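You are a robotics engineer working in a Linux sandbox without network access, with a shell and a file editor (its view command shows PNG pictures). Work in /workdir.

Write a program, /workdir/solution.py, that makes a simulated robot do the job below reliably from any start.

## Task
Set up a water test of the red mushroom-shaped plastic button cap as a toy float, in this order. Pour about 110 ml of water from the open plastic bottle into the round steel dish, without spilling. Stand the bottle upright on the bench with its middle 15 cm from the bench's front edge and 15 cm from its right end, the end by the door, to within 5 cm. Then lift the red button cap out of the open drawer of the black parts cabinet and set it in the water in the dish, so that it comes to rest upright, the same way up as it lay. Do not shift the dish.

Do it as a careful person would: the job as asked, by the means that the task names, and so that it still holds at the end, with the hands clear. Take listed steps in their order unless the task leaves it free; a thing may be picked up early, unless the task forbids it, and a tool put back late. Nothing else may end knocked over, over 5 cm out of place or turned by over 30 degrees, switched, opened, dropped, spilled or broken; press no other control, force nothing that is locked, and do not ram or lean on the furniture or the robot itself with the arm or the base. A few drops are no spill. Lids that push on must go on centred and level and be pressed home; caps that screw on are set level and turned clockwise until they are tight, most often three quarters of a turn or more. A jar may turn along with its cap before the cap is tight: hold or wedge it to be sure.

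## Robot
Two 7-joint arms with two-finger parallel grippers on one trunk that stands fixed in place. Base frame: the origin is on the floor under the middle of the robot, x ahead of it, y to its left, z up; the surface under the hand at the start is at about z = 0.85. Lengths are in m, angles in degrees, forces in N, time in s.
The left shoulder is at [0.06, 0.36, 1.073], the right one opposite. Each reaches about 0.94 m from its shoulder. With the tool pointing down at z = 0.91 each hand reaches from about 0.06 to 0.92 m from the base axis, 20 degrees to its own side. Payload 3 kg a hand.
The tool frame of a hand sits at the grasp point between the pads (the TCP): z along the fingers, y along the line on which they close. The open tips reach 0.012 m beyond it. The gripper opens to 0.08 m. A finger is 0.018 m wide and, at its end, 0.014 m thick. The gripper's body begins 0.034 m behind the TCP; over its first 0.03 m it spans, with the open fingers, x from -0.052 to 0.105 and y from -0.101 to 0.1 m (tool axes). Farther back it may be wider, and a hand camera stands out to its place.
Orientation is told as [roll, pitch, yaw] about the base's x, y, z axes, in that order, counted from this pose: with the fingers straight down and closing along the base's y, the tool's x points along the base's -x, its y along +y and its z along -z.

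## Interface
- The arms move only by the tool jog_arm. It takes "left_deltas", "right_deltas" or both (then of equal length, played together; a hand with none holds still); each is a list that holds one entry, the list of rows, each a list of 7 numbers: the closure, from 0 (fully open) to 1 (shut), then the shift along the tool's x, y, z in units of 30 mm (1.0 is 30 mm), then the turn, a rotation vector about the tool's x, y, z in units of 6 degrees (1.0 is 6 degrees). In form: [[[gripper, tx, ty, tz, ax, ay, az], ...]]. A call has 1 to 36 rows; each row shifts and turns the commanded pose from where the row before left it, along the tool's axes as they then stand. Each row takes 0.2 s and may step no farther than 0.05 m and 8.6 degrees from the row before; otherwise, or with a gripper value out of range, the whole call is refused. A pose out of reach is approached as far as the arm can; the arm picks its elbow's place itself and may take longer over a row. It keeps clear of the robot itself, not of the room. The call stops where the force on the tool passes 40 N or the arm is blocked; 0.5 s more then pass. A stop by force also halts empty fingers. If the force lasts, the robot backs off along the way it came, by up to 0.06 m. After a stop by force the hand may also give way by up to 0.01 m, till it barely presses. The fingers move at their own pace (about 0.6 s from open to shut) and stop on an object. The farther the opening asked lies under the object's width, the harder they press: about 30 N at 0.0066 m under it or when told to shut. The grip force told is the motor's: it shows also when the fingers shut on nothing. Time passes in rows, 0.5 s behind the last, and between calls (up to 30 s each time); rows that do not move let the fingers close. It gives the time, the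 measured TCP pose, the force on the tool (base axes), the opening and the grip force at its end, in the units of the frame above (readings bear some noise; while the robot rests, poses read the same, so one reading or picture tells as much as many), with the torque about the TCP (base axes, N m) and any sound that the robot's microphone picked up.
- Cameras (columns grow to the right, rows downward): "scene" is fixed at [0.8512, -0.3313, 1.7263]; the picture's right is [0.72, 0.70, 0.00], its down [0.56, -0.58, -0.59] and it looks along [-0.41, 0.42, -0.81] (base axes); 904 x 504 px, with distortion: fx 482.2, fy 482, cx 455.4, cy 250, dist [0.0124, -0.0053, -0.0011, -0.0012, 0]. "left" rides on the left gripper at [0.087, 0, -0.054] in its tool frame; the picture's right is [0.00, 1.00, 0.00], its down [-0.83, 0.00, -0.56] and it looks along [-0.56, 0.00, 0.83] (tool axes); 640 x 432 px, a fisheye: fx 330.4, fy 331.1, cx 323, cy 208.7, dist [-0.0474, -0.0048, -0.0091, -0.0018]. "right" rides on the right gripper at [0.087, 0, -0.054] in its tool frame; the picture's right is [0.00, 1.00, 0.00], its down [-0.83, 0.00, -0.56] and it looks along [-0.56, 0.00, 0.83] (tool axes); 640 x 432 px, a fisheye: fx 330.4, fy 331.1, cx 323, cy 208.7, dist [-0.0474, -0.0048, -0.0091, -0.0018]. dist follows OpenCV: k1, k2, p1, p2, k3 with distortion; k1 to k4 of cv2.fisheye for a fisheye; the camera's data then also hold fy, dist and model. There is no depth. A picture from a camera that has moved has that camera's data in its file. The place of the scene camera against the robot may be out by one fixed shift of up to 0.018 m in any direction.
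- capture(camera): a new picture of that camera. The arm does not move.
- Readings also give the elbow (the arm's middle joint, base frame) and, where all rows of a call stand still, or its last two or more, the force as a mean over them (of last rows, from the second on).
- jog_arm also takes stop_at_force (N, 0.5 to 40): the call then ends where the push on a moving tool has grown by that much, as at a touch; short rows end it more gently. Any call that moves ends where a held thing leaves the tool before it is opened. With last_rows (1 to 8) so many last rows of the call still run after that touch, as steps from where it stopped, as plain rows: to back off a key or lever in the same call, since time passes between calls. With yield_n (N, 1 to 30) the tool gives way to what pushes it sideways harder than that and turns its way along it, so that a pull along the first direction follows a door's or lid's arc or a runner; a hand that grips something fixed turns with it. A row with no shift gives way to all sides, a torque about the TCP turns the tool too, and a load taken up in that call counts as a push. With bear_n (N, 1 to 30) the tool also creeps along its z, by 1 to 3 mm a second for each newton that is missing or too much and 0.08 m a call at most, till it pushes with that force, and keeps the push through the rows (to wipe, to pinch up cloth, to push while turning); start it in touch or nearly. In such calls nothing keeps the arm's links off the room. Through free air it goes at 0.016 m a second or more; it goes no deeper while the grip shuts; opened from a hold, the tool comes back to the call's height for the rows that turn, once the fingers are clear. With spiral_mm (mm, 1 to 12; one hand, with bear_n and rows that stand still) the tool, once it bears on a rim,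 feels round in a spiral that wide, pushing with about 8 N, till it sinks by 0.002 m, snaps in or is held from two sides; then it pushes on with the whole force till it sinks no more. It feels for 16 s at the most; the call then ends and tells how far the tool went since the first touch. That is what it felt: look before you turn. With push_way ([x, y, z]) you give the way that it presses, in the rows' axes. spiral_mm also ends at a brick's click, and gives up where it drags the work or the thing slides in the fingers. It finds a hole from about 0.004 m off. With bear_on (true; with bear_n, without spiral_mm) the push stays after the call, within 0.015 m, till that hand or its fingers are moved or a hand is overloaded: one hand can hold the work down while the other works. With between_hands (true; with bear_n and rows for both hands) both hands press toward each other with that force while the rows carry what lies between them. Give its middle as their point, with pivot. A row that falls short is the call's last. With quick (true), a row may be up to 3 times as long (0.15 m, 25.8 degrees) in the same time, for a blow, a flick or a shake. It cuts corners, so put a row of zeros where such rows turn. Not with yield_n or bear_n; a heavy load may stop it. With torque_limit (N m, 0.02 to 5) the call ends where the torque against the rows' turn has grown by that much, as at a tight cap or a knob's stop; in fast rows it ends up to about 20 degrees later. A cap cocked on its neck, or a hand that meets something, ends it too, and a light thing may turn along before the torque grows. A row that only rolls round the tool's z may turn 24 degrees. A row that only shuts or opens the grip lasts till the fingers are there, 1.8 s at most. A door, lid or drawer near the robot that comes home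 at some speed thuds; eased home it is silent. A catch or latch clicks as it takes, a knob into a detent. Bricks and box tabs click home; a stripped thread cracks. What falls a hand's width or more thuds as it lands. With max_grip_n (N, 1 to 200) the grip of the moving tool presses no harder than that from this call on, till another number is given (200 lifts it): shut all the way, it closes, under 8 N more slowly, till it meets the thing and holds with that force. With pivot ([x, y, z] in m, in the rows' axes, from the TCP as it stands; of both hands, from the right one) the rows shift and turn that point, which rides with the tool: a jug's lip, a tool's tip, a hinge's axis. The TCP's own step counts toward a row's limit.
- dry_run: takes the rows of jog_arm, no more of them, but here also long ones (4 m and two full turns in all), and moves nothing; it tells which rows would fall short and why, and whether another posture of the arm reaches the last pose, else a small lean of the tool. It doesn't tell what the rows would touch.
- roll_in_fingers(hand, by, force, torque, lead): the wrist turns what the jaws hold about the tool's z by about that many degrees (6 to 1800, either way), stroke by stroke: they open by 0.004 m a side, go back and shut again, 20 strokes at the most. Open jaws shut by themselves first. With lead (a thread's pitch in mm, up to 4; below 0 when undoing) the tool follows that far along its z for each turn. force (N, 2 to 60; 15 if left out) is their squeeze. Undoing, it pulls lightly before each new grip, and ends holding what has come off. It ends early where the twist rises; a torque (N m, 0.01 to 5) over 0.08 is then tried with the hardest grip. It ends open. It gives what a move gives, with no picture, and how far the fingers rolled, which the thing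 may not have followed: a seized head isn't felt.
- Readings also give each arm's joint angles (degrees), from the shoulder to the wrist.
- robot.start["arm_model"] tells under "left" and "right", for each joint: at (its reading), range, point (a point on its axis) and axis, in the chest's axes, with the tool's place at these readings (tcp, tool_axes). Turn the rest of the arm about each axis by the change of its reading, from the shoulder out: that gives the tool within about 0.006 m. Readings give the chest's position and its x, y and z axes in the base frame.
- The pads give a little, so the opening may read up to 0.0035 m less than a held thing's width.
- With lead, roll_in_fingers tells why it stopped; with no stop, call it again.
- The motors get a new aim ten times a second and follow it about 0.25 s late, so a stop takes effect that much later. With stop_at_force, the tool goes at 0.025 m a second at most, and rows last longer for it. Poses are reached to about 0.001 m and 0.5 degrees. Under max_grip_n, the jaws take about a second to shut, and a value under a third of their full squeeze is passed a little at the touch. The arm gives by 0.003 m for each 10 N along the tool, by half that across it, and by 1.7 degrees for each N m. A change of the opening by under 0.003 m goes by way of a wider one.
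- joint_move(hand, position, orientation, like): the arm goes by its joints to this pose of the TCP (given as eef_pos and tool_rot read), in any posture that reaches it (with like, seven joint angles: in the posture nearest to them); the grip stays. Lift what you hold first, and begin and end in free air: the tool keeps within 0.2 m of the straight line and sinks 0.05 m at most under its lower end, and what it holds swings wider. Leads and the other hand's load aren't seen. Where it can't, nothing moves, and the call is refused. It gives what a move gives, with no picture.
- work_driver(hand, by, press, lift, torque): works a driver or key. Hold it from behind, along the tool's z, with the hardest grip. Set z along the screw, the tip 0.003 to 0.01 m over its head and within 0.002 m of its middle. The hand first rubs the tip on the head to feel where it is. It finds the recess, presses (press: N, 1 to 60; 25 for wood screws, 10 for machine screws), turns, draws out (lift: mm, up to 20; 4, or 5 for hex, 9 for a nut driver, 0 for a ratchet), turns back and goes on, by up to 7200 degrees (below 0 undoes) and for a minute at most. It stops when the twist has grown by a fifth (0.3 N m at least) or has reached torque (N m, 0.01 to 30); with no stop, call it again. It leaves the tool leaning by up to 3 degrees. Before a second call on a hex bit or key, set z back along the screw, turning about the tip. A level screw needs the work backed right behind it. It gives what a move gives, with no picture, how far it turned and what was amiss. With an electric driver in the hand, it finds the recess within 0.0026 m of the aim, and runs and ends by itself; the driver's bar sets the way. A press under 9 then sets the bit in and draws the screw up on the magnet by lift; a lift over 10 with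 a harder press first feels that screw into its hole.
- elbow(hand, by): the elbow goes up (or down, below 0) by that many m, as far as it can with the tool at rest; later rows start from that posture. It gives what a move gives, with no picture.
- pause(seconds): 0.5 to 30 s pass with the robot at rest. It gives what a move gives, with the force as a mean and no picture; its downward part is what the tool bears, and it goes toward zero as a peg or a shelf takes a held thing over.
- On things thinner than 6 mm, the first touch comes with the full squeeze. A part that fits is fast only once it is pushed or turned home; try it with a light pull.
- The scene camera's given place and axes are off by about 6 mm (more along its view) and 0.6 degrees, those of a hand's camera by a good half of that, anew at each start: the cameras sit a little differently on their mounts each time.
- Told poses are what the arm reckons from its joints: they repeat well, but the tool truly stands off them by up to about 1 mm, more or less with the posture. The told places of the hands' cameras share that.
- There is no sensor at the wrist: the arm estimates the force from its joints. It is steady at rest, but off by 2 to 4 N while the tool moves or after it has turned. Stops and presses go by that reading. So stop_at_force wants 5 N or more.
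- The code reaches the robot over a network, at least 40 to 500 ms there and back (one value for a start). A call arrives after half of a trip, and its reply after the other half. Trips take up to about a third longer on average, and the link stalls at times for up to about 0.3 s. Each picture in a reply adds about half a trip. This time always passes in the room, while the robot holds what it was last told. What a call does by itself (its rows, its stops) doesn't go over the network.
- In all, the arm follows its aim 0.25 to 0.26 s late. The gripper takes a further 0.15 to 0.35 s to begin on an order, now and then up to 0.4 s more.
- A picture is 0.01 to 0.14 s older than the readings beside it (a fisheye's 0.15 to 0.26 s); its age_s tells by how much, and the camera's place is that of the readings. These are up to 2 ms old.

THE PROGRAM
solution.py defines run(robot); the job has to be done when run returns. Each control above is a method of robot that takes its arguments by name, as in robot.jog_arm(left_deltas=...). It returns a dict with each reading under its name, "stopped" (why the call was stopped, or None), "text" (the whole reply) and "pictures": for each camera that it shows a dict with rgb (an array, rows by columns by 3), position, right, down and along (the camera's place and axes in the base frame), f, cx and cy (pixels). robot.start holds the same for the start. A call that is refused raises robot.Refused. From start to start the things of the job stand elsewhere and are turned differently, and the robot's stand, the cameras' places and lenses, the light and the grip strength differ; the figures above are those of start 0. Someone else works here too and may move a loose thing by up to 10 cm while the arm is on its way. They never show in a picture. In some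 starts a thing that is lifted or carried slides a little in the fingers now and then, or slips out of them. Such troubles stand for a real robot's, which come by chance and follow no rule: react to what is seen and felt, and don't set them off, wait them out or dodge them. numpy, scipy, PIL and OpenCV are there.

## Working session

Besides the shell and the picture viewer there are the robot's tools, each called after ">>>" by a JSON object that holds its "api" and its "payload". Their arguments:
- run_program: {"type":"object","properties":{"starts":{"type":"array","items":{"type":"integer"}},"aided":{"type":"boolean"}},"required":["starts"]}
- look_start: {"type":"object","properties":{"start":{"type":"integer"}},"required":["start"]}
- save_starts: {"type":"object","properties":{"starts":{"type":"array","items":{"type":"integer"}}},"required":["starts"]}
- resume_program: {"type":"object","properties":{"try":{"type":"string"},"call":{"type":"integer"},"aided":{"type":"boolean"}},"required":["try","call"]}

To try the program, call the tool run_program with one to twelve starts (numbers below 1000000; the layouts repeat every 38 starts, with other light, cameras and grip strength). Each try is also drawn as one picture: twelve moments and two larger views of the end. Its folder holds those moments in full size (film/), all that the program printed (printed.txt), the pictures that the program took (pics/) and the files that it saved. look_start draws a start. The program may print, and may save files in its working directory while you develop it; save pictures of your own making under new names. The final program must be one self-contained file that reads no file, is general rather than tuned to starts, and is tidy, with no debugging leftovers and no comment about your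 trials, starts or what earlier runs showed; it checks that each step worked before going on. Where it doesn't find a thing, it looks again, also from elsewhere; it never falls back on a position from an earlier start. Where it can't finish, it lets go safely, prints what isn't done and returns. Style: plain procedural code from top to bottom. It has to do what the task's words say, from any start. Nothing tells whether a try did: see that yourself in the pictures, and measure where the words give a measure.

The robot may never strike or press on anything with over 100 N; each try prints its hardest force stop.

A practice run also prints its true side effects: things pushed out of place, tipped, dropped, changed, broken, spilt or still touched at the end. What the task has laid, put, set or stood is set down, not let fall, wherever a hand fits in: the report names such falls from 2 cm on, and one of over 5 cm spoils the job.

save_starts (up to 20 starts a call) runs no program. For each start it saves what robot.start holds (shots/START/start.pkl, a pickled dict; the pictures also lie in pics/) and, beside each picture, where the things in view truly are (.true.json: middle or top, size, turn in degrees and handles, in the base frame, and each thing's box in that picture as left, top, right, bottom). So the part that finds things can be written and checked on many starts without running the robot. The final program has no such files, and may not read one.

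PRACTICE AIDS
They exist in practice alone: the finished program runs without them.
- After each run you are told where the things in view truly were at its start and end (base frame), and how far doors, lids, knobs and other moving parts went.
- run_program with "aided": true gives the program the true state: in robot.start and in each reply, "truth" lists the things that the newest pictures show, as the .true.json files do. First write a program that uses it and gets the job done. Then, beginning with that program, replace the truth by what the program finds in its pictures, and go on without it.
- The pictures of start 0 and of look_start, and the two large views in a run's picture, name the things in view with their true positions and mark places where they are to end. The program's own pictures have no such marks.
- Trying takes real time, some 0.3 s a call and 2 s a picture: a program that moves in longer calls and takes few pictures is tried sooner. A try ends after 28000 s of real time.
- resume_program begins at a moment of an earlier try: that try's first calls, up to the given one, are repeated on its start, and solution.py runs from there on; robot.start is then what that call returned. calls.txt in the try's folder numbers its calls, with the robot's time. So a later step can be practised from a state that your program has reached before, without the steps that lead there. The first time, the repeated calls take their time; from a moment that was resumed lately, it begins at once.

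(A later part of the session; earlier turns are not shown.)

>>> {"api": "run_program", "payload": {"starts": [200,201,202,203,204,205,206,207,208,209,210,211]}}

```text
start 200: the program ran to its end; ended at 264 s after 104 calls; force stops 0; side effects: none; picture: runs/034_start200/film.png
truly, at the start (base frame, m): distilled water bottle middle [0.574, -0.052, 0.929], turned 24.0 degrees; parts dish middle [0.418, -0.094, 0.867], turned 96.0 degrees; bench front strip top [0.41, 0.55, 0.85], turned -90.0 degrees; mushroom button cap middle [0.877, -0.079, 0.907], turned -90.0 degrees; lid middle [0.6, -0.28, 0.858], turned -90.0 degrees
truly, at the end (base frame, m): distilled water bottle middle [0.429, -0.279, 0.929], turned 44.0 degrees; parts dish middle [0.418, -0.094, 0.867], turned 96.0 degrees; bench front strip top [0.41, 0.55, 0.85], turned -90.0 degrees; mushroom button cap middle [0.426, -0.098, 0.868], turned -110.0 degrees; lid middle [0.6, -0.28, 0.858], turned -90.0 degrees; alcohol dispenser dish middle [0.6, 0.85, 0.95], slid to -0.0 (shut 0.0, open 0.007); flux brush middle [0.588, 0.775, 0.866], turned -32.0 degrees; jumper wire middle [0.556, 0.578, 0.852], turned 50.0 degrees
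truly, parts that move: sweep button slides from 0 (shut) to 3 (open) mm: -0 at the start, -0 to -0 on the way, -0 at the end; servo tester switch turns from -12 (shut) to 12 (open) degrees: -12 at the start, -12 to -12 on the way, -12 at the end; servo horn turns from -92 (shut) to 92 (open) degrees: -0 at the start, -0 to -0 on the way, -0 at the end; gears drawer slides from 0 (shut) to 118 (open) mm: 0 at the start, 0 to 0 on the way, 0 at the end; wire drawer slides from 0 (shut) to 118 (open) mm: 0 at the start, 0 to 0 on the way, 0 at the end; terminals drawer slides from 0 (shut) to 118 (open) mm: 0 at the start, 0 to 0 on the way, 0 at the end; fifth-lowest-row third-from-left drawer slides from 0 (shut) to 118 (open) mm: 0 at the start, 0 to 0 on the way, 0 at the end; servo angle dial turns from -90 (shut) to 90 (open) degrees: -0 at the start, -0 to -0 on the way, -0 at the end
Poured 108 ml.
Done.

start 201: the program ran to its end; ended at 302 s after 113 calls; force stops 0; side effects: none; picture: runs/034_start201/film.png
truly, at the start (base frame, m): distilled water bottle middle [0.475, -0.158, 0.929], turned -48.0 degrees; parts dish middle [0.45, 0.212, 0.867], turned -109.0 degrees; bench front strip top [0.41, 0.65, 0.85], turned -90.0 degrees; mushroom button cap middle [0.877, 0.021, 0.907], turned -90.0 degrees; lid middle [0.6, -0.18, 0.858], turned -90.0 degrees; battery pack middle [0.641, 0.562, 0.896], turned -90.0 degrees; sweep button middle [0.587, 0.558, 0.883], slid to -0.0 (shut 0.0, open 0.003); servo tester switch middle [0.587, 0.594, 0.882], turned to -12.0 degrees (shut -12.0, open 12.0); servo horn middle [0.649, 0.628, 0.921], turned to -0.0 degrees (shut -92.0, open 92.0); gears drawer middle [1.019, 0.289,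 1.157], slid to 0.0 (shut 0.0, open 0.118); caps drawer middle [1.019, 0.23, 1.157], slid to 0.0 (shut 0.0, open 0.118); wire drawer middle [1.018, 0.259, 1.2], slid to 0.0 (shut 0.0, open 0.118); fifth-lowest-row third-from-left drawer middle [1.019, 0.289, 1.112], slid to 0.0 (shut 0.0, open 0.118); servo tester middle [0.615, 0.6, 0.884], turned -90.0 degrees; fifth-lowest-row fourth-from-left drawer middle [1.019, 0.23, 1.112], slid to 0.0 (shut 0.0, open 0.118); terminals drawer middle [1.019, 0.349, 1.157], slid to 0.0 (shut 0.0, open 0.118)
truly, at the end (base frame, m): distilled water bottle middle [0.431, -0.172, 0.929], turned -148.0 degrees; parts dish middle [0.45, 0.212, 0.867], turned -109.0 degrees; bench front strip top [0.41, 0.65, 0.85], turned -90.0 degrees; mushroom button cap middle [0.453, 0.218, 0.868], turned -20.0 degrees; sweep button middle [0.587, 0.558, 0.883], slid to -0.0 (shut 0.0, open 0.003); battery pack middle [0.641, 0.562, 0.896], turned -90.0 degrees
truly, parts that move: sweep button slides from 0 (shut) to 3 (open) mm: -0 at the start, -0 to -0 on the way, -0 at the end; servo tester switch turns from -12 (shut) to 12 (open) degrees: -12 at the start, -12 to -12 on the way, -12 at the end; servo horn turns from -92 (shut) to 92 (open) degrees: -0 at the start, -0 to -0 on the way, -0 at the end; gears drawer slides from 0 (shut) to 118 (open) mm: 0 at the start, 0 to 0 on the way, 0 at the end; caps drawer slides from 0 (shut) to 118 (open) mm: 0 at the start, 0 to 0 on the way, 0 at the end; wire drawer slides from 0 (shut) to 118 (open) mm: 0 at the start, 0 to 0 on the way, 0 at the end; fifth-lowest-row third-from-left drawer slides from 0 (shut) to 118 (open) mm: 0 at the start, 0 to 0 on the way, 0 at the end; fifth-lowest-row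 fourth-from-left drawer slides from 0 (shut) to 118 (open) mm: 0 at the start, 0 to 0 on the way, 0 at the end
Poured 108 ml.
Done.

start 202: the program ran to its end; ended at 237 s after 91 calls; force stops 0; side effects: none; picture: runs/034_start202/film.png
truly, at the start (base frame, m): distilled water bottle middle [0.483, -0.086, 0.929], turned 156.0 degrees; parts dish middle [0.34, 0.078, 0.867], turned 37.0 degrees; bench front strip top [0.41, 0.6, 0.85], turned -90.0 degrees; mushroom button cap middle [0.877, -0.029, 0.907], turned -90.0 degrees; lid middle [0.6, -0.23, 0.858], turned -90.0 degrees; breadboard middle [0.969, 0.12, 1.068], turned -90.0 degrees; servos drawer middle [1.019, 0.12, 1.157], slid to 0.0 (shut 0.0, open 0.118); batteries drawer middle [1.018, 0.09, 1.2], slid to 0.0 (shut 0.0, open 0.118); wide printed plate middle [0.983, 0.09, 1.0], turned -90.0 degrees; relay middle [0.96, -0.07, 1.11], turned -90.0 degrees; fifth-lowest-row fifth-from-left drawer middle [1.019, 0.12, 1.112], slid to 0.0 (shut 0.0, open 0.118); fifth-lowest-row fourth-from-left drawer middle [1.019, 0.18, 1.112], slid to 0.0 (shut 0.0, open 0.118); short socket strip middle [0.988, 0.093, 1.005], turned -104.0 degrees; control knob middle [0.967, 0.104, 0.956], turned -76.0 degrees; bolts drawer middle [1.019, 0.061, 1.157], slid to 0.0 (shut 0.0, open 0.118); project box middle [0.877, -0.029, 0.886], turned -90.0 degrees
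truly, at the end (base frame, m): distilled water bottle middle [0.426, -0.222, 0.929], turned 95.0 degrees; parts dish middle [0.34, 0.078, 0.867], turned 37.0 degrees; bench front strip top [0.41, 0.6, 0.85], turned -90.0 degrees; mushroom button cap middle [0.346, 0.079, 0.867], turned -90.0 degrees; jumper wire middle [0.556, 0.628, 0.852], turned 50.0 degrees; alcohol dispenser dish middle [0.6, 0.9, 0.95], slid to -0.0 (shut 0.0, open 0.007); servo angle dial middle [0.591, 0.588, 0.889], turned to -0.0 degrees (shut -90.0, open 90.0); jumper wire middle [0.578, 0.752, 0.852], turned -55.0 degrees
truly, parts that move: servos drawer slides from 0 (shut) to 118 (open) mm: 0 at the start, 0 to 0 on the way, 0 at the end; batteries drawer slides from 0 (shut) to 118 (open) mm: 0 at the start, 0 to 0 on the way, 0 at the end; fifth-lowest-row fifth-from-left drawer slides from 0 (shut) to 118 (open) mm: 0 at the start, 0 to 0 on the way, 0 at the end; fifth-lowest-row fourth-from-left drawer slides from 0 (shut) to 118 (open) mm: 0 at the start, 0 to 0 on the way, 0 at the end; bolts drawer slides from 0 (shut) to 118 (open) mm: 0 at the start, 0 to 0 on the way, 0 at the end; sweep button slides from 0 (shut) to 3 (open) mm: -0 at the start, -0 to -0 on the way, -0 at the end; fifth-lowest-row third-from-left drawer slides from 0 (shut) to 118 (open) mm: 0 at the start, 0 to 0 on the way, 0 at the end; alcohol dispenser dish slides from 0 (shut) to 7 (open) mm: -0 at the start, -0 to -0 on the way, -0 at the end
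Poured 108 ml.
Done.

start 203: the program ran to its end; ended at 222 s after 90 calls; force stops 0; side effects: none; picture: runs/034_start203/film.png
truly, at the start (base frame, m): distilled water bottle middle [0.335, -0.102, 0.929], turned -150.0 degrees; parts dish middle [0.457, 0.232, 0.867], turned -132.0 degrees; bench front strip top [0.41, 0.6, 0.85], turned -90.0 degrees; mushroom button cap middle [0.877, -0.029, 0.907], turned -90.0 degrees; lid middle [0.6, -0.23, 0.858], turned -90.0 degrees; sweep button middle [0.587, 0.508, 0.883], slid to -0.0 (shut 0.0, open 0.003); battery pack middle [0.641, 0.512, 0.896], turned -90.0 degrees; project box middle [0.877, -0.029, 0.886], turned -90.0 degrees; servo tester switch middle [0.587, 0.544, 0.882], turned to -12.0 degrees (shut -12.0, open 12.0); bottom-row far-right drawer middle [0.903, -0.029, 0.889], slid to 0.115 (shut 0.0, open 0.118); servo horn middle [0.649, 0.578, 0.921], turned to -0.0 degrees (shut -92.0, open 92.0); fifth-lowest-row far-right drawer middle [1.015, -0.059, 1.112], slid to 0.004 (shut 0.0, open 0.118); servo tester middle [0.615, 0.55, 0.884], turned -90.0 degrees; fourth-lowest-row far-right drawer middle [1.019, -0.059, 1.067], slid to 0.0 (shut 0.0, open 0.118); servo angle dial middle [0.591, 0.588, 0.889], turned to -0.0 degrees (shut -90.0, open 90.0); small motor middle [0.934, -0.043, 0.881], turned -10.0 degrees
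truly, at the end (base frame, m): distilled water bottle middle [0.432, -0.224, 0.929], turned 110.0 degrees; parts dish middle [0.457, 0.232, 0.867], turned -132.0 degrees; bench front strip top [0.41, 0.6, 0.85], turned -90.0 degrees; mushroom button cap middle [0.46, 0.234, 0.867], turned -89.0 degrees; sweep button middle [0.587, 0.508, 0.883], slid to -0.0 (shut 0.0, open 0.003); battery pack middle [0.641, 0.512, 0.896], turned -90.0 degrees; servo tester switch middle [0.587, 0.544, 0.882], turned to -12.0 degrees (shut -12.0, open 12.0); servo tester middle [0.615, 0.55, 0.884], turned -90.0 degrees; servo horn middle [0.649, 0.578, 0.921], turned to -0.0 degrees (shut -92.0, open 92.0); servo angle dial middle [0.591, 0.588, 0.889], turned to -0.0 degrees (shut -90.0, open 90.0); jumper wire middle [0.557, 0.628, 0.852], turned 50.0 degrees; alcohol dispenser dish middle [0.6, 0.9, 0.95], slid to -0.0 (shut 0.0, open 0.007); jumper wire middle [0.579, 0.751, 0.852], turned -55.0 degrees
truly, parts that move: sweep button slides from 0 (shut) to 3 (open) mm: -0 at the start, -0 to -0 on the way, -0 at the end; servo tester switch turns from -12 (shut) to 12 (open) degrees: -12 at the start, -12 to -12 on the way, -12 at the end; bottom-row far-right drawer slides from 0 (shut) to 118 (open) mm: 115 at the start, 114.5 to 115 on the way, 114.5 at the end; servo horn turns from -92 (shut) to 92 (open) degrees: -0 at the start, -0 to -0 on the way, -0 at the end; fifth-lowest-row far-right drawer slides from 0 (shut) to 118 (open) mm: 4 at the start, 4 to 4 on the way, 4 at the end; fourth-lowest-row far-right drawer slides from 0 (shut) to 118 (open) mm: 0 at the start, 0 to 0 on the way, 0 at the end; servo angle dial turns from -90 (shut) to 90 (open) degrees: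 -0 at the start, -0 to -0 on the way, -0 at the end; proto drawer slides from 0 (shut) to 118 (open) mm: 0 at the start, 0 to 0 on the way, 0 at the end
Poured 104 ml.
Done.

start 204: the program ran to its end; ended at 266 s after 99 calls; force stops 0; side effects: none; picture: runs/034_start204/film.png
truly, at the start (base frame, m): distilled water bottle middle [0.401, -0.232, 0.929], turned 98.0 degrees; parts dish middle [0.318, 0.057, 0.867], turned 137.0 degrees; mushroom button cap middle [0.827, 0.021, 0.907], turned -90.0 degrees; lid middle [0.55, -0.18, 0.858], turned -90.0 degrees; project box middle [0.827, 0.021, 0.886], turned -90.0 degrees; batteries drawer middle [0.968, 0.14, 1.2], slid to 0.0 (shut 0.0, open 0.118); fourth-lowest-row fifth-from-left drawer middle [0.969, 0.17, 1.067], slid to 0.0 (shut 0.0, open 0.118); fourth-lowest-row sixth-from-left drawer middle [0.969, 0.11, 1.067], slid to 0.0 (shut 0.0, open 0.118); bottom-row far-right drawer middle [0.853, 0.021, 0.889], slid to 0.115 (shut 0.0, open 0.118); fourth-lowest-row fourth-from-left drawer middle [0.969, 0.23, 1.067], slid to 0.0 (shut 0.0, open 0.118); wire drawer middle [0.968, 0.259, 1.2], slid to 0.0 (shut 0.0, open 0.118); third-lowest-row centre-right drawer middle [0.968, 0.14, 1.011], slid to 0.0 (shut 0.0, open 0.118); fourth-lowest-row seventh-from-left drawer middle [0.969, 0.051, 1.067], slid to 0.0 (shut 0.0, open 0.118); narrow perfboard middle [0.93, 0.035, 0.962], turned -90.0 degrees; proto drawer middle [0.968, 0.021, 1.2], slid to 0.0 (shut 0.0, open 0.118); fourth-lowest-row third-from-left drawer middle [0.969, 0.289, 1.067], slid to 0.0 (shut 0.0, open 0.118)
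truly, at the end (base frame, m): distilled water bottle middle [0.377, -0.177, 0.929], turned 66.0 degrees; parts dish middle [0.318, 0.057, 0.867], turned 137.0 degrees; bench front strip top [0.36, 0.65, 0.85], turned -90.0 degrees; mushroom button cap middle [0.324, 0.058, 0.866], turned -70.0 degrees; lid middle [0.55, -0.18, 0.858], turned -90.0 degrees
truly, parts that move: batteries drawer slides from 0 (shut) to 118 (open) mm: 0 at the start, 0 to 0 on the way, 0 at the end; fourth-lowest-row fifth-from-left drawer slides from 0 (shut) to 118 (open) mm: 0 at the start, 0 to 0 on the way, 0 at the end; fourth-lowest-row sixth-from-left drawer slides from 0 (shut) to 118 (open) mm: 0 at the start, 0 to 0 on the way, 0 at the end; bottom-row far-right drawer slides from 0 (shut) to 118 (open) mm: 115 at the start, 114.9 to 115.5 on the way, 115.5 at the end; fourth-lowest-row fourth-from-left drawer slides from 0 (shut) to 118 (open) mm: 0 at the start, 0 to 0 on the way, 0 at the end; wire drawer slides from 0 (shut) to 118 (open) mm: 0 at the start, 0 to 0 on the way, 0 at the end; third-lowest-row centre-right drawer slides from 0 (shut) to 118 (open) mm: 0 at the start, 0 to 0 on the way, 0 at the end; fourth-lowest-row seventh-from-left drawer slides from 0 (shut) to 118 (open) mm: 0 at the start, 0 to 0 on the way, 0 at the end
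Poured 106 ml.
Done.

start 205: the program ran to its end; ended at 230 s after 90 calls; force stops 0; side effects: none; picture: runs/034_start205/film.png
truly, at the start (base frame, m): distilled water bottle middle [0.34, -0.154, 0.929], turned -105.0 degrees; parts dish middle [0.453, 0.161, 0.867], turned -179.0 degrees; bench front strip top [0.36, 0.55, 0.85], turned -90.0 degrees; mushroom button cap middle [0.827, -0.079, 0.907], turned -90.0 degrees; terminals drawer middle [0.969, 0.249, 1.157], slid to 0.0 (shut 0.0, open 0.118); gears drawer middle [0.969, 0.189, 1.157], slid to 0.0 (shut 0.0, open 0.118); fifth-lowest-row second-from-left drawer middle [0.969, 0.249, 1.112], slid to 0.0 (shut 0.0, open 0.118); relays drawer middle [0.969, 0.309, 1.157], slid to 0.0 (shut 0.0, open 0.118); fifth-lowest-row third-from-left drawer middle [0.969, 0.189, 1.112], slid to 0.0 (shut 0.0, open 0.118); short relay middle [0.972, 0.251, 1.113], turned -96.0 degrees; caps drawer middle [0.969, 0.13, 1.157], slid to 0.0 (shut 0.0, open 0.118); lid middle [0.55, -0.28, 0.858], turned -90.0 degrees; breadboard middle [0.919, 0.07, 1.068], turned -90.0 degrees; fifth-lowest-row far-left drawer middle [0.969, 0.309, 1.112], slid to 0.0 (shut 0.0, open 0.118); fourth-lowest-row second-from-left drawer middle [0.969, 0.249, 1.067], slid to 0.0 (shut 0.0, open 0.118); micro servo middle [0.958, 0.308, 1.061], turned -98.0 degrees
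truly, at the end (base frame, m): distilled water bottle middle [0.371, -0.275, 0.929], turned 175.0 degrees; parts dish middle [0.453, 0.161, 0.867], turned -179.0 degrees; bench front strip top [0.36, 0.55, 0.85], turned -90.0 degrees; mushroom button cap middle [0.458, 0.163, 0.867], turned -90.0 degrees; sweep button middle [0.537, 0.458, 0.883], slid to -0.0 (shut 0.0, open 0.003); alcohol dispenser dish middle [0.55, 0.85, 0.95], slid to -0.0 (shut 0.0, open 0.007); battery pack middle [0.591, 0.462, 0.896], turned -90.0 degrees; servo tester switch middle [0.537, 0.494, 0.882], turned to -12.0 degrees (shut -12.0, open 12.0); flux brush middle [0.538, 0.775, 0.866], turned -32.0 degrees; jumper wire middle [0.528, 0.702, 0.852], turned -55.0 degrees; jumper wire middle [0.506, 0.578, 0.852], turned 50.0 degrees; servo angle dial middle [0.541, 0.538, 0.889], turned to -0.0 degrees (shut -90.0, open 90.0); servo tester middle [0.565, 0.5, 0.884], turned -90.0 degrees; alcohol dispenser middle [0.55, 0.85, 0.894], turned -90.0 degrees; servo horn middle [0.599, 0.528, 0.921], turned to -0.0 degrees (shut -92.0, open 92.0); practice board middle [0.57, 0.64, 0.858], turned -86.0 degrees
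truly, parts that move: terminals drawer slides from 0 (shut) to 118 (open) mm: 0 at the start, 0 to 0 on the way, 0 at the end; gears drawer slides from 0 (shut) to 118 (open) mm: 0 at the start, 0 to 0 on the way, 0 at the end; fifth-lowest-row second-from-left drawer slides from 0 (shut) to 118 (open) mm: 0 at the start, 0 to 0 on the way, 0 at the end; relays drawer slides from 0 (shut) to 118 (open) mm: 0 at the start, 0 to 0 on the way, 0 at the end; fifth-lowest-row third-from-left drawer slides from 0 (shut) to 118 (open) mm: 0 at the start, 0 to 0 on the way, 0 at the end; caps drawer slides from 0 (shut) to 118 (open) mm: 0 at the start, 0 to 0 on the way, 0 at the end; fifth-lowest-row far-left drawer slides from 0 (shut) to 118 (open) mm: 0 at the start, 0 to 0 on the way, 0 at the end; fourth-lowest-row second-from-left drawer slides from 0 (shut) to 118 (open) mm: 0 at the start, 0 to 0 on the way, 0 at the end
Poured 106 ml.
Done.

start 206: the program ran to its end; ended at 245 s after 94 calls; force stops 0; side effects: none; picture: runs/034_start206/film.png
truly, at the start (base frame, m): distilled water bottle middle [0.571, -0.073, 0.929], turned -138.0 degrees; parts dish middle [0.472, 0.322, 0.867], turned -65.0 degrees; bench front strip top [0.36, 0.6, 0.85], turned -90.0 degrees; mushroom button cap middle [0.827, -0.029, 0.907], turned -90.0 degrees; motors drawer middle [0.969, -0.059, 1.157], slid to 0.0 (shut 0.0, open 0.118); fifth-lowest-row far-right drawer middle [0.965, -0.059, 1.112], slid to 0.004 (shut 0.0, open 0.118); lid middle [0.55, -0.23, 0.858], turned -90.0 degrees; proto drawer middle [0.968, -0.029, 1.2], slid to 0.0 (shut 0.0, open 0.118); fourth-lowest-row far-right drawer middle [0.969, -0.059, 1.067], slid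 to 0.0 (shut 0.0, open 0.118); boards drawer middle [0.968, 0.329, 1.2], slid to 0.0 (shut 0.0, open 0.118); battery box middle [0.924, -0.021, 1.013], turned -91.0 degrees; terminals drawer middle [0.969, 0.299, 1.157], slid to 0.0 (shut 0.0, open 0.118); nuts drawer middle [0.969, 0.001, 1.157], slid to 0.0 (shut 0.0, open 0.118); relays drawer middle [0.969, 0.358, 1.157], slid to 0.0 (shut 0.0, open 0.118); battery pack middle [0.591, 0.512, 0.896], turned -90.0 degrees; gears drawer middle [0.969, 0.239, 1.157], slid to 0.0 (shut 0.0, open 0.118)
truly, at the end (base frame, m): distilled water bottle middle [0.382, -0.224, 0.929], turned -109.0 degrees; parts dish middle [0.472, 0.322, 0.867], turned -65.0 degrees; bench front strip top [0.36, 0.6, 0.85], turned -90.0 degrees; mushroom button cap middle [0.478, 0.323, 0.868], turned -90.0 degrees; sweep button middle [0.537, 0.508, 0.883], slid to -0.0 (shut 0.0, open 0.003); battery pack middle [0.591, 0.512, 0.896], turned -90.0 degrees; servo tester switch middle [0.537, 0.544, 0.882], turned to -12.0 degrees (shut -12.0, open 12.0); servo horn middle [0.599, 0.578, 0.921], turned to -0.0 degrees (shut -92.0, open 92.0); servo tester middle [0.565, 0.55, 0.884], turned -90.0 degrees; servo angle dial middle [0.541, 0.588, 0.889], turned to -0.0 degrees (shut -90.0, open 90.0); jumper wire middle [0.507, 0.628, 0.852], turned 50.0 degrees; alcohol dispenser dish middle [0.55, 0.9, 0.95], slid to -0.0 (shut 0.0, open 0.007); jumper wire middle [0.529, 0.751, 0.852], turned -55.0 degrees; flux brush middle [0.538, 0.825, 0.866], turned -32.0 degrees; practice board middle [0.57, 0.69, 0.858], turned -86.0 degrees; alcohol dispenser middle [0.55, 0.9, 0.894], turned -90.0 degrees
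truly, parts that move: motors drawer slides from 0 (shut) to 118 (open) mm: 0 at the start, 0 to 0 on the way, 0 at the end; fifth-lowest-row far-right drawer slides from 0 (shut) to 118 (open) mm: 4 at the start, 4 to 4 on the way, 4 at the end; proto drawer slides from 0 (shut) to 118 (open) mm: 0 at the start, 0 to 0 on the way, 0 at the end; fourth-lowest-row far-right drawer slides from 0 (shut) to 118 (open) mm: 0 at the start, 0 to 0 on the way, 0 at the end; boards drawer slides from 0 (shut) to 118 (open) mm: 0 at the start, 0 to 0 on the way, 0 at the end; terminals drawer slides from 0 (shut) to 118 (open) mm: 0 at the start, 0 to 0 on the way, 0 at the end; nuts drawer slides from 0 (shut) to 118 (open) mm: 0 at the start, 0 to 0 on the way, 0 at the end; relays drawer slides from 0 (shut) to 118 (open) mm: 0 at the start, 0 to 0 on the way, 0 at the end
Poured 115 ml.
Done.

start 207: the program ran to its end; ended at 299 s after 103 calls; force stops 0; side effects: none; picture: runs/034_start207/film.png
truly, at the start (base frame, m): distilled water bottle middle [0.436, -0.312, 0.929], turned 50.0 degrees; parts dish middle [0.355, 0.266, 0.867], turned 26.0 degrees; bench front strip top [0.41, 0.6, 0.85], turned -90.0 degrees; mushroom button cap middle [0.877, -0.029, 0.907], turned -90.0 degrees; lid middle [0.6, -0.23, 0.858], turned -90.0 degrees
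truly, at the end (base frame, m): distilled water bottle middle [0.427, -0.22, 0.929], turned -29.0 degrees; parts dish middle [0.355, 0.266, 0.867], turned 26.0 degrees; bench front strip top [0.41, 0.6, 0.85], turned -90.0 degrees; mushroom button cap middle [0.36, 0.267, 0.868], turned -70.0 degrees; sweep button middle [0.587, 0.508, 0.883], slid to -0.0 (shut 0.0, open 0.003); servo tester switch middle [0.587, 0.544, 0.882], turned to -12.0 degrees (shut -12.0, open 12.0); battery pack middle [0.641, 0.512, 0.896], turned -90.0 degrees; jumper wire middle [0.557, 0.628, 0.852], turned 50.0 degrees; alcohol dispenser dish middle [0.6, 0.9, 0.95], slid to -0.0 (shut 0.0, open 0.007); servo angle dial middle [0.591, 0.588, 0.889], turned to -0.0 degrees (shut -90.0, open 90.0); servo tester middle [0.615, 0.55, 0.884], turned -90.0 degrees; jumper wire middle [0.579, 0.751, 0.852], turned -55.0 degrees
truly, parts that move: sweep button slides from 0 (shut) to 3 (open) mm: -0 at the start, -0 to -0 on the way, -0 at the end; wire drawer slides from 0 (shut) to 118 (open) mm: 0 at the start, 0 to 0 on the way, 0 at the end; caps drawer slides from 0 (shut) to 118 (open) mm: 0 at the start, 0 to 0 on the way, 0 at the end; gears drawer slides from 0 (shut) to 118 (open) mm: 0 at the start, 0 to 0 on the way, 0 at the end; fifth-lowest-row fourth-from-left drawer slides from 0 (shut) to 118 (open) mm: 0 at the start, 0 to 0 on the way, 0 at the end; fifth-lowest-row third-from-left drawer slides from 0 (shut) to 118 (open) mm: 0 at the start, 0 to 0 on the way, 0 at the end; servos drawer slides from 0 (shut) to 118 (open) mm: 0 at the start, 0 to 0 on the way, 0 at the end; alcohol dispenser dish slides from 0 (shut) to 7 (open) mm: -0 at the start, -0 to -0 on the way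, -0 at the end
Poured 105 ml.
Done.

start 208: the program ran to its end; ended at 279 s after 112 calls; force stops 0; side effects: none; picture: runs/034_start208/film.png
truly, at the start (base frame, m): distilled water bottle middle [0.464, -0.178, 0.929], turned -105.0 degrees; parts dish middle [0.456, 0.077, 0.867], turned -143.0 degrees; bench front strip top [0.41, 0.6, 0.85], turned -90.0 degrees; mushroom button cap middle [0.877, -0.029, 0.907], turned -90.0 degrees; lid middle [0.6, -0.23, 0.858], turned -90.0 degrees; sweep button middle [0.587, 0.508, 0.883], slid to -0.0 (shut 0.0, open 0.003)
truly, at the end (base frame, m): distilled water bottle middle [0.421, -0.223, 0.929], turned -165.0 degrees; parts dish middle [0.456, 0.077, 0.867], turned -143.0 degrees; bench front strip top [0.41, 0.6, 0.85], turned -90.0 degrees; mushroom button cap middle [0.456, 0.079, 0.868], turned -89.0 degrees; lid middle [0.6, -0.23, 0.858], turned -90.0 degrees; alcohol dispenser dish middle [0.6, 0.9, 0.95], slid to -0.0 (shut 0.0, open 0.007); servo angle dial middle [0.591, 0.588, 0.889], turned to -0.0 degrees (shut -90.0, open 90.0)
truly, parts that move: sweep button slides from 0 (shut) to 3 (open) mm: -0 at the start, -0 to -0 on the way, -0 at the end; wire drawer slides from 0 (shut) to 118 (open) mm: 0 at the start, 0 to 0 on the way, 0 at the end; caps drawer slides from 0 (shut) to 118 (open) mm: 0 at the start, 0 to 0 on the way, 0 at the end; gears drawer slides from 0 (shut) to 118 (open) mm: 0 at the start, 0 to 0 on the way, 0 at the end; fifth-lowest-row fourth-from-left drawer slides from 0 (shut) to 118 (open) mm: 0 at the start, 0 to 0 on the way, 0 at the end; fifth-lowest-row third-from-left drawer slides from 0 (shut) to 118 (open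) mm: 0 at the start, 0 to 0 on the way, 0 at the end; servos drawer slides from 0 (shut) to 118 (open) mm: 0 at the start, 0 to 0 on the way, 0 at the end; alcohol dispenser dish slides from 0 (shut) to 7 (open) mm: -0 at the start, -0 to -0 on the way, -0 at the end
Poured 110 ml.
Setback: the cap slipped out of the fingers.
Done.

start 209: the program ran to its end; ended at 266 s after 103 calls; force stops 0; side effects: none; picture: runs/034_start209/film.png
truly, at the start (base frame, m): distilled water bottle middle [0.365, -0.288, 0.929], turned 57.0 degrees; parts dish middle [0.352, 0.286, 0.867], turned -180.0 degrees; bench front strip top [0.36, 0.6, 0.85], turned -90.0 degrees; mushroom button cap middle [0.827, -0.029, 0.907], turned -90.0 degrees; lid middle [0.55, -0.23, 0.858], turned -90.0 degrees; battery pack middle [0.591, 0.512, 0.896], turned -90.0 degrees; sweep button middle [0.537, 0.508, 0.883], slid to -0.0 (shut 0.0, open 0.003); servo tester switch middle [0.537, 0.544, 0.882], turned to -12.0 degrees (shut -12.0, open 12.0); motors drawer middle [0.969, -0.059, 1.157], slid to 0.0 (shut 0.0, open 0.118); fifth-lowest-row far-right drawer middle [0.965, -0.059, 1.112], slid to 0.004 (shut 0.0, open 0.118); servo horn middle [0.599, 0.578, 0.921], turned to -0.0 degrees (shut -92.0, open 92.0); proto drawer middle [0.968, -0.029, 1.2], slid to 0.0 (shut 0.0, open 0.118); servo tester middle [0.565, 0.55, 0.884], turned -90.0 degrees; fourth-lowest-row far-right drawer middle [0.969, -0.059, 1.067], slid to 0.0 (shut 0.0, open 0.118); fifth-lowest-row third-from-left drawer middle [0.969, 0.239, 1.112], slid to 0.0 (shut 0.0, open 0.118); gears drawer middle [0.969, 0.239, 1.157], slid to 0.0 (shut 0.0, open 0.118)
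truly, at the end (base frame, m): distilled water bottle middle [0.38, -0.223, 0.929], turned -33.0 degrees; parts dish middle [0.352, 0.286, 0.867], turned -180.0 degrees; bench front strip top [0.36, 0.6, 0.85], turned -90.0 degrees; mushroom button cap middle [0.359, 0.289, 0.868], turned -60.0 degrees; sweep button middle [0.537, 0.508, 0.883], slid to -0.0 (shut 0.0, open 0.003); servo tester switch middle [0.537, 0.544, 0.882], turned to -12.0 degrees (shut -12.0, open 12.0); battery pack middle [0.591, 0.512, 0.896], turned -90.0 degrees; alcohol dispenser dish middle [0.55, 0.9, 0.95], slid to -0.0 (shut 0.0, open 0.007); servo tester middle [0.565, 0.55, 0.884], turned -90.0 degrees; servo angle dial middle [0.541, 0.588, 0.889], turned to -0.0 degrees (shut -90.0, open 90.0); jumper wire middle [0.507, 0.628, 0.852], turned 50.0 degrees; servo horn middle [0.599, 0.578, 0.921], turned to -0.0 degrees (shut -92.0, open 92.0); jumper wire middle [0.529, 0.751, 0.852], turned -55.0 degrees; flux brush middle [0.538, 0.825, 0.866], turned -32.0 degrees; practice board middle [0.57, 0.69, 0.858], turned -86.0 degrees; alcohol dispenser middle [0.55, 0.9, 0.894], turned -90.0 degrees
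truly, parts that move: sweep button slides from 0 (shut) to 3 (open) mm: -0 at the start, -0 to -0 on the way, -0 at the end; servo tester switch turns from -12 (shut) to 12 (open) degrees: -12 at the start, -12 to -12 on the way, -12 at the end; motors drawer slides from 0 (shut) to 118 (open) mm: 0 at the start, 0 to 0 on the way, 0 at the end; fifth-lowest-row far-right drawer slides from 0 (shut) to 118 (open) mm: 4 at the start, 4 to 4 on the way, 4 at the end; servo horn turns from -92 (shut) to 92 (open) degrees: -0 at the start, -0 to -0 on the way, -0 at the end; proto drawer slides from 0 (shut) to 118 (open) mm: 0 at the start, 0 to 0 on the way, 0 at the end; fourth-lowest-row far-right drawer slides from 0 (shut) to 118 (open) mm: 0 at the start, 0 to 0 on the way, 0 at the end; fifth-lowest-row third-from-left drawer slides from 0 (shut) to 118 (open) mm: 0 at the start, 0 to 0 on the way, 0 at the end
Poured 107 ml.
Done.

start 210: the program ran to its end; ended at 281 s after 103 calls; force stops 0; side effects: none; picture: runs/034_start210/film.png
truly, at the start (base frame, m): distilled water bottle middle [0.773, -0.088, 0.929], turned 69.0 degrees; parts dish middle [0.428, 0.018, 0.867], turned -114.0 degrees; mushroom button cap middle [0.877, 0.021, 0.907], turned -90.0 degrees; lid middle [0.6, -0.18, 0.858], turned -90.0 degrees; breadboard middle [0.969, 0.17, 1.068], turned -90.0 degrees; wide printed plate middle [0.983, 0.14, 1.0], turned -90.0 degrees; short socket strip middle [0.988, 0.143, 1.005], turned -104.0 degrees; control knob middle [0.967, 0.154, 0.956], turned -76.0 degrees; servos drawer middle [1.019, 0.17, 1.157], slid to 0.0 (shut 0.0, open 0.118); fifth-lowest-row fifth-from-left drawer middle [1.019, 0.17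, 1.112], slid to 0.0 (shut 0.0, open 0.118); fourth-lowest-row fifth-from-left drawer middle [1.019, 0.17, 1.067], slid to 0.0 (shut 0.0, open 0.118); fourth-lowest-row fourth-from-left drawer middle [1.019, 0.23, 1.067], slid to 0.0 (shut 0.0, open 0.118); batteries drawer middle [1.018, 0.14, 1.2], slid to 0.0 (shut 0.0, open 0.118); project box middle [0.877, 0.021, 0.886], turned -90.0 degrees; bolts drawer middle [1.019, 0.111, 1.157], slid to 0.0 (shut 0.0, open 0.118); fifth-lowest-row sixth-from-left drawer middle [1.019, 0.111, 1.112], slid to 0.0 (shut 0.0, open 0.118)
truly, at the end (base frame, m): distilled water bottle middle [0.421, -0.179, 0.929], turned 16.0 degrees; parts dish middle [0.428, 0.018, 0.867], turned -114.0 degrees; mushroom button cap middle [0.435, 0.021, 0.867], turned -80.0 degrees; lid middle [0.6, -0.18, 0.858], turned -90.0 degrees
truly, parts that move: servos drawer slides from 0 (shut) to 118 (open) mm: 0 at the start, 0 to 0 on the way, 0 at the end; fifth-lowest-row fifth-from-left drawer slides from 0 (shut) to 118 (open) mm: 0 at the start, 0 to 0 on the way, 0 at the end; fourth-lowest-row fifth-from-left drawer slides from 0 (shut) to 118 (open) mm: 0 at the start, 0 to 0 on the way, 0 at the end; fourth-lowest-row fourth-from-left drawer slides from 0 (shut) to 118 (open) mm: 0 at the start, 0 to 0 on the way, 0 at the end; batteries drawer slides from 0 (shut) to 118 (open) mm: 0 at the start, 0 to 0 on the way, 0 at the end; bolts drawer slides from 0 (shut) to 118 (open) mm: 0 at the start, 0 to 0 on the way, 0 at the end; fifth-lowest-row sixth-from-left drawer slides from 0 (shut) to 118 (open) mm: 0 at the start, 0 to 0 on the way, 0 at the end; servo angle dial turns from -90 (shut) to 90 (open) degrees: -0 at the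 start, -0 to -0 on the way, -0 at the end
Poured 105 ml.
Done.

start 211: the program ran to its end; ended at 401 s after 156 calls; force stops 0; side effects: none; picture: runs/034_start211/film.png
truly, at the start (base frame, m): distilled water bottle middle [0.63, -0.224, 0.929], turned -82.0 degrees; parts dish middle [0.475, 0.323, 0.867], turned 102.0 degrees; bench front strip top [0.36, 0.6, 0.85], turned -90.0 degrees; mushroom button cap middle [0.827, -0.029, 0.907], turned -90.0 degrees; lid middle [0.55, -0.23, 0.858], turned -90.0 degrees; battery pack middle [0.591, 0.512, 0.896], turned -90.0 degrees; sweep button middle [0.537, 0.508, 0.883], slid to -0.0 (shut 0.0, open 0.003); project box middle [0.827, -0.029, 0.886], turned -90.0 degrees; fifth-lowest-row far-right drawer middle [0.965, -0.059, 1.112], slid to 0.004 (shut 0.0, open 0.118); motors drawer middle [0.969, -0.059, 1.157], slid to 0.0 (shut 0.0, open 0.118); bottom-row far-right drawer middle [0.853, -0.029, 0.889], slid to 0.115 (shut 0.0, open 0.118); fourth-lowest-row far-right drawer middle [0.969, -0.059, 1.067], slid to 0.0 (shut 0.0, open 0.118); proto drawer middle [0.968, -0.029, 1.2], slid to 0.0 (shut 0.0, open 0.118); servo tester switch middle [0.537, 0.544, 0.882], turned to -12.0 degrees (shut -12.0, open 12.0); servo horn middle [0.599, 0.578, 0.921], turned to -0.0 degrees (shut -92.0, open 92.0); nuts drawer middle [0.969, 0.001, 1.157], slid to 0.0 (shut 0.0, open 0.118)
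truly, at the end (base frame, m): distilled water bottle middle [0.378, -0.227, 0.929], turned 45.0 degrees; parts dish middle [0.475, 0.323, 0.867], turned 102.0 degrees; bench front strip top [0.36, 0.6, 0.85], turned -90.0 degrees; mushroom button cap middle [0.481, 0.325, 0.868], turned -90.0 degrees; sweep button middle [0.537, 0.508, 0.883], slid to -0.0 (shut 0.0, open 0.003); battery pack middle [0.591, 0.512, 0.896], turned -90.0 degrees; servo tester switch middle [0.537, 0.544, 0.882], turned to -12.0 degrees (shut -12.0, open 12.0); servo horn middle [0.599, 0.578, 0.921], turned to -0.0 degrees (shut -92.0, open 92.0); servo tester middle [0.565, 0.55, 0.884], turned -90.0 degrees; servo angle dial middle [0.541, 0.588, 0.889], turned to -0.0 degrees (shut -90.0, open 90.0); jumper wire middle [0.507, 0.628, 0.852], turned 50.0 degrees; alcohol dispenser dish middle [0.55, 0.9, 0.95], slid to -0.0 (shut 0.0, open 0.007); jumper wire middle [0.529, 0.751, 0.852], turned -55.0 degrees; flux brush middle [0.538, 0.825, 0.866], turned -32.0 degrees; practice board middle [0.57, 0.69, 0.858], turned -86.0 degrees; alcohol dispenser middle [0.55, 0.9, 0.894], turned -90.0 degrees
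truly, parts that move: sweep button slides from 0 (shut) to 3 (open) mm: -0 at the start, -0 to -0 on the way, -0 at the end; fifth-lowest-row far-right drawer slides from 0 (shut) to 118 (open) mm: 4 at the start, 4 to 4 on the way, 4 at the end; motors drawer slides from 0 (shut) to 118 (open) mm: 0 at the start, 0 to 0 on the way, 0 at the end; bottom-row far-right drawer slides from 0 (shut) to 118 (open) mm: 115 at the start, 114.7 to 115.1 on the way, 115.1 at the end; fourth-lowest-row far-right drawer slides from 0 (shut) to 118 (open) mm: 0 at the start, 0 to 0 on the way, 0 at the end; proto drawer slides from 0 (shut) to 118 (open) mm: 0 at the start, 0 to 0 on the way, 0 at the end; servo tester switch turns from -12 (shut) to 12 (open) degrees: -12 at the start, -12 to -12 on the way, -12 at the end; servo horn turns from -92 (shut) to 92 (open) degrees: -0 at the start, -0 to -0 on the way, -0 at the end
Setback: the bottle was not seen in the fingers.
Setback: the bottle slid in the fingers and needs a new grip.
Poured 119 ml.
Done.
```

```bash
cd /workdir && ls runs | tail -15 && ls runs/034_start208 && ls runs/034_start208/pics | tail -8 && wc -l solution.py
```

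```text
031_start93
032_start93
033_start93
034_start200
034_start201
034_start202
034_start203
034_start204
034_start205
034_start206
034_start207
034_start208
034_start209
034_start210
034_start211
calls.txt
film
film.png
pics
printed.txt
solution.py
125_right.json
125_right.png
127_right.json
127_right.png
134_right.json
134_right.png
141_right.json
141_right.png
1196 solution.py
```

```bash
cd /workdir && cat > dev/mont.py <<'EOF'
import sys,glob,os,cv2,numpy as np
out=sys.argv[1]; dirs=sys.argv[2:]
ims=[]
for d in dirs:
    fs=sorted(glob.glob(d+'/pics/*_left.png')+glob.glob(d+'/pics/*_right.png'),key=lambda f:int(os.path.basename(f).split('_')[0]))
    im=cv2.imread(fs[-1])
    h,w=im.shape[:2]
    im=im[20:400,130:510]
    cv2.putText(im,os.path.basename(d)+' '+os.path.basename(fs[-1]),(4,14),0,0.45,(0,255,255),1)
    ims.append(im)
while len(ims)%4: ims.append(np.zeros_like(ims[0]))
cv2.imwrite(out,np.vstack([np.hstack(ims[i:i+4]) for i in range(0,len(ims),4)]))
EOF
python3 dev/mont.py m034.png runs/034_start2*; cmp solution.py runs/034_start208/solution.py && echo same
```

```text
same
```

View /workdir/m034.png

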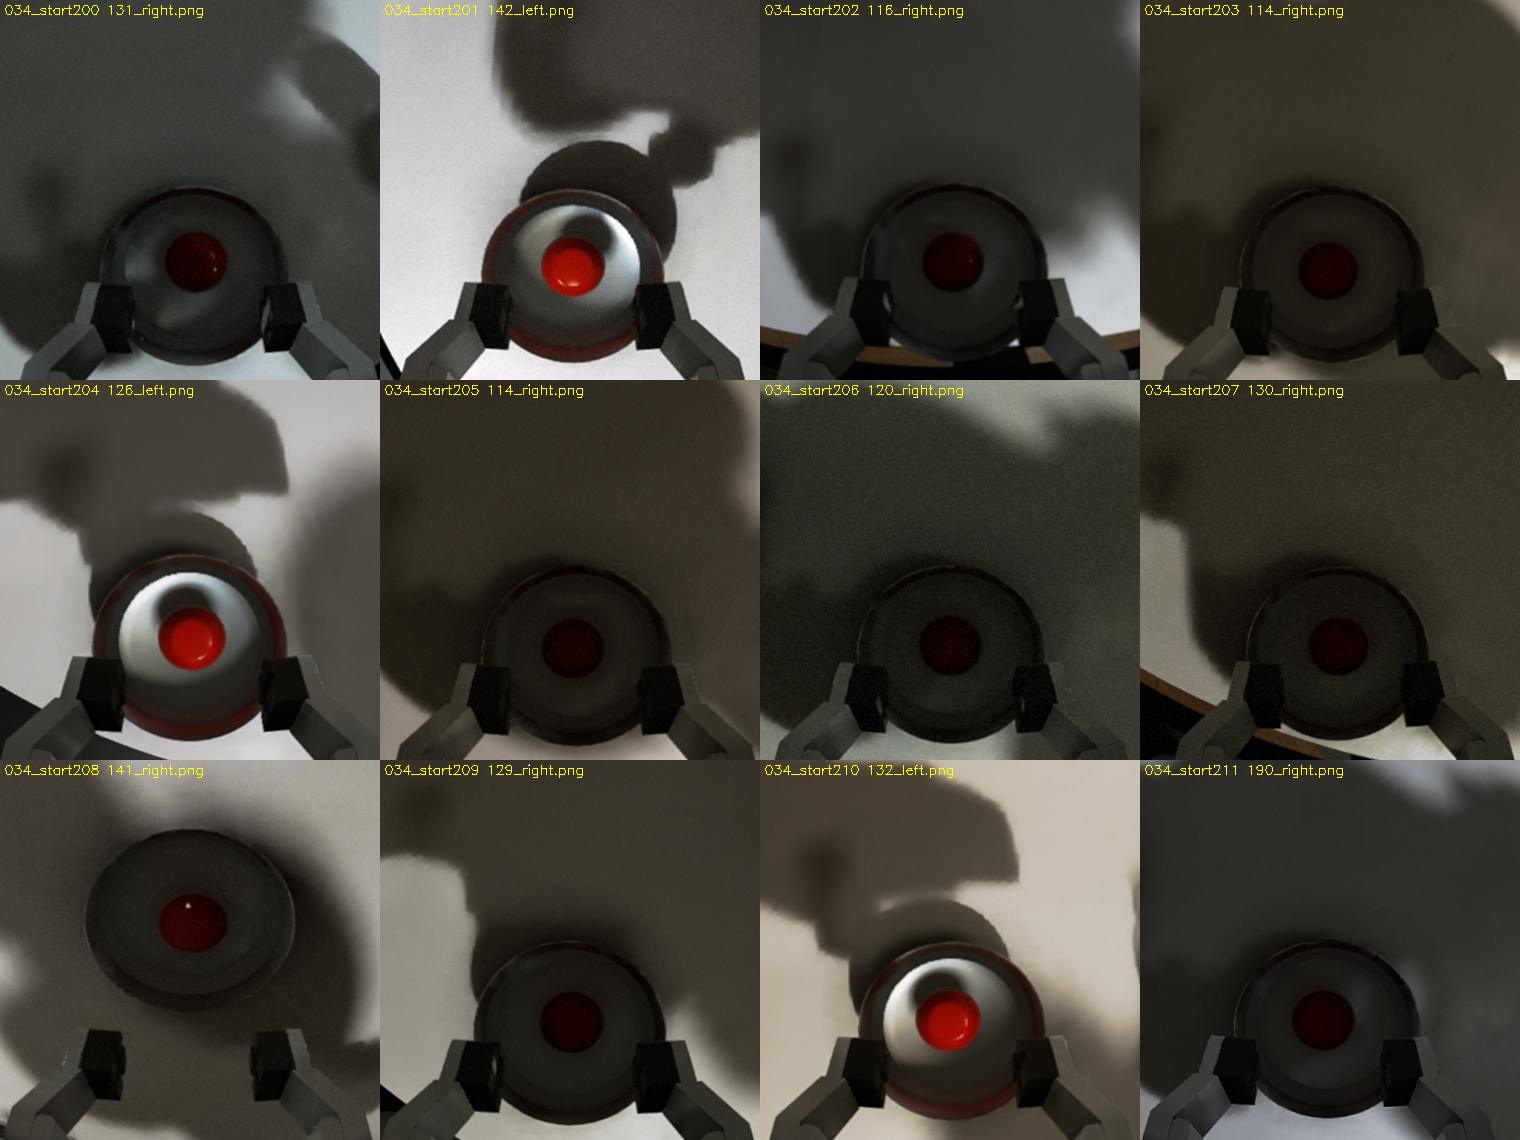

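```bash
cd /workdir && cat > dev/mont2.py <<'EOF'
import sys,glob,os,cv2,numpy as np
out=sys.argv[1]; dirs=sys.argv[2:]
ims=[]
def crop(f,d):
    im=cv2.imread(f).astype(np.float32)
    b=cv2.GaussianBlur(im,(0,0),3)
    red=(b[...,2]+3)/(b[...,1]+b[...,0]+12)
    m=(red>0.9).astype(np.uint8)
    n,l,s,c=cv2.connectedComponentsWithStats(m)
    if n<2: return None
    k=1+np.argmax(s[1:,4]); x,y=c[k].astype(int)
    im=cv2.copyMakeBorder(im,60,60,60,60,0)
    p=im[y:y+120,x:x+120]
    p=p*(200/np.percentile(p[30:90,30:90,2],90))
    p=cv2.resize(np.clip(p,0,255).astype(np.uint8),(300,300),interpolation=cv2.INTER_CUBIC)
    cv2.putText(p,os.path.basename(d)+' '+os.path.basename(f),(4,14),0,0.45,(0,255,255),1)
    return p
for d in dirs:
    fs=sorted(glob.glob(d+'/pics/*_left.png')+glob.glob(d+'/pics/*_right.png'),key=lambda f:int(os.path.basename(f).split('_')[0]))
    p=crop(fs[-1],d)
    ims.append(p if p is not None else np.zeros((300,300,3),np.uint8))
while len(ims)%4: ims.append(np.zeros_like(ims[0]))
cv2.imwrite(out,np.vstack([np.hstack(ims[i:i+4]) for i in range(0,len(ims),4)]))
EOF
python3 dev/mont2.py m034b.png runs/034_start2*; cat runs/034_start208/printed.txt; ls runs/034_start208/pics/*.png | tail -22
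```

```text
Poured 110 ml.
Setback: the cap slipped out of the fingers.
Done.
runs/034_start208/pics/024_right.png
runs/034_start208/pics/030_right.png
runs/034_start208/pics/032_right.png
runs/034_start208/pics/035_right.png
runs/034_start208/pics/044_right.png
runs/034_start208/pics/048_right.png
runs/034_start208/pics/051_right.png
runs/034_start208/pics/062_right.png
runs/034_start208/pics/066_right.png
runs/034_start208/pics/070_right.png
runs/034_start208/pics/072_right.png
runs/034_start208/pics/083_right.png
runs/034_start208/pics/085_right.png
runs/034_start208/pics/091_right.png
runs/034_start208/pics/098_right.png
runs/034_start208/pics/101_right.png
runs/034_start208/pics/104_right.png
runs/034_start208/pics/121_right.png
runs/034_start208/pics/125_right.png
runs/034_start208/pics/127_right.png
runs/034_start208/pics/134_right.png
runs/034_start208/pics/141_right.png
```

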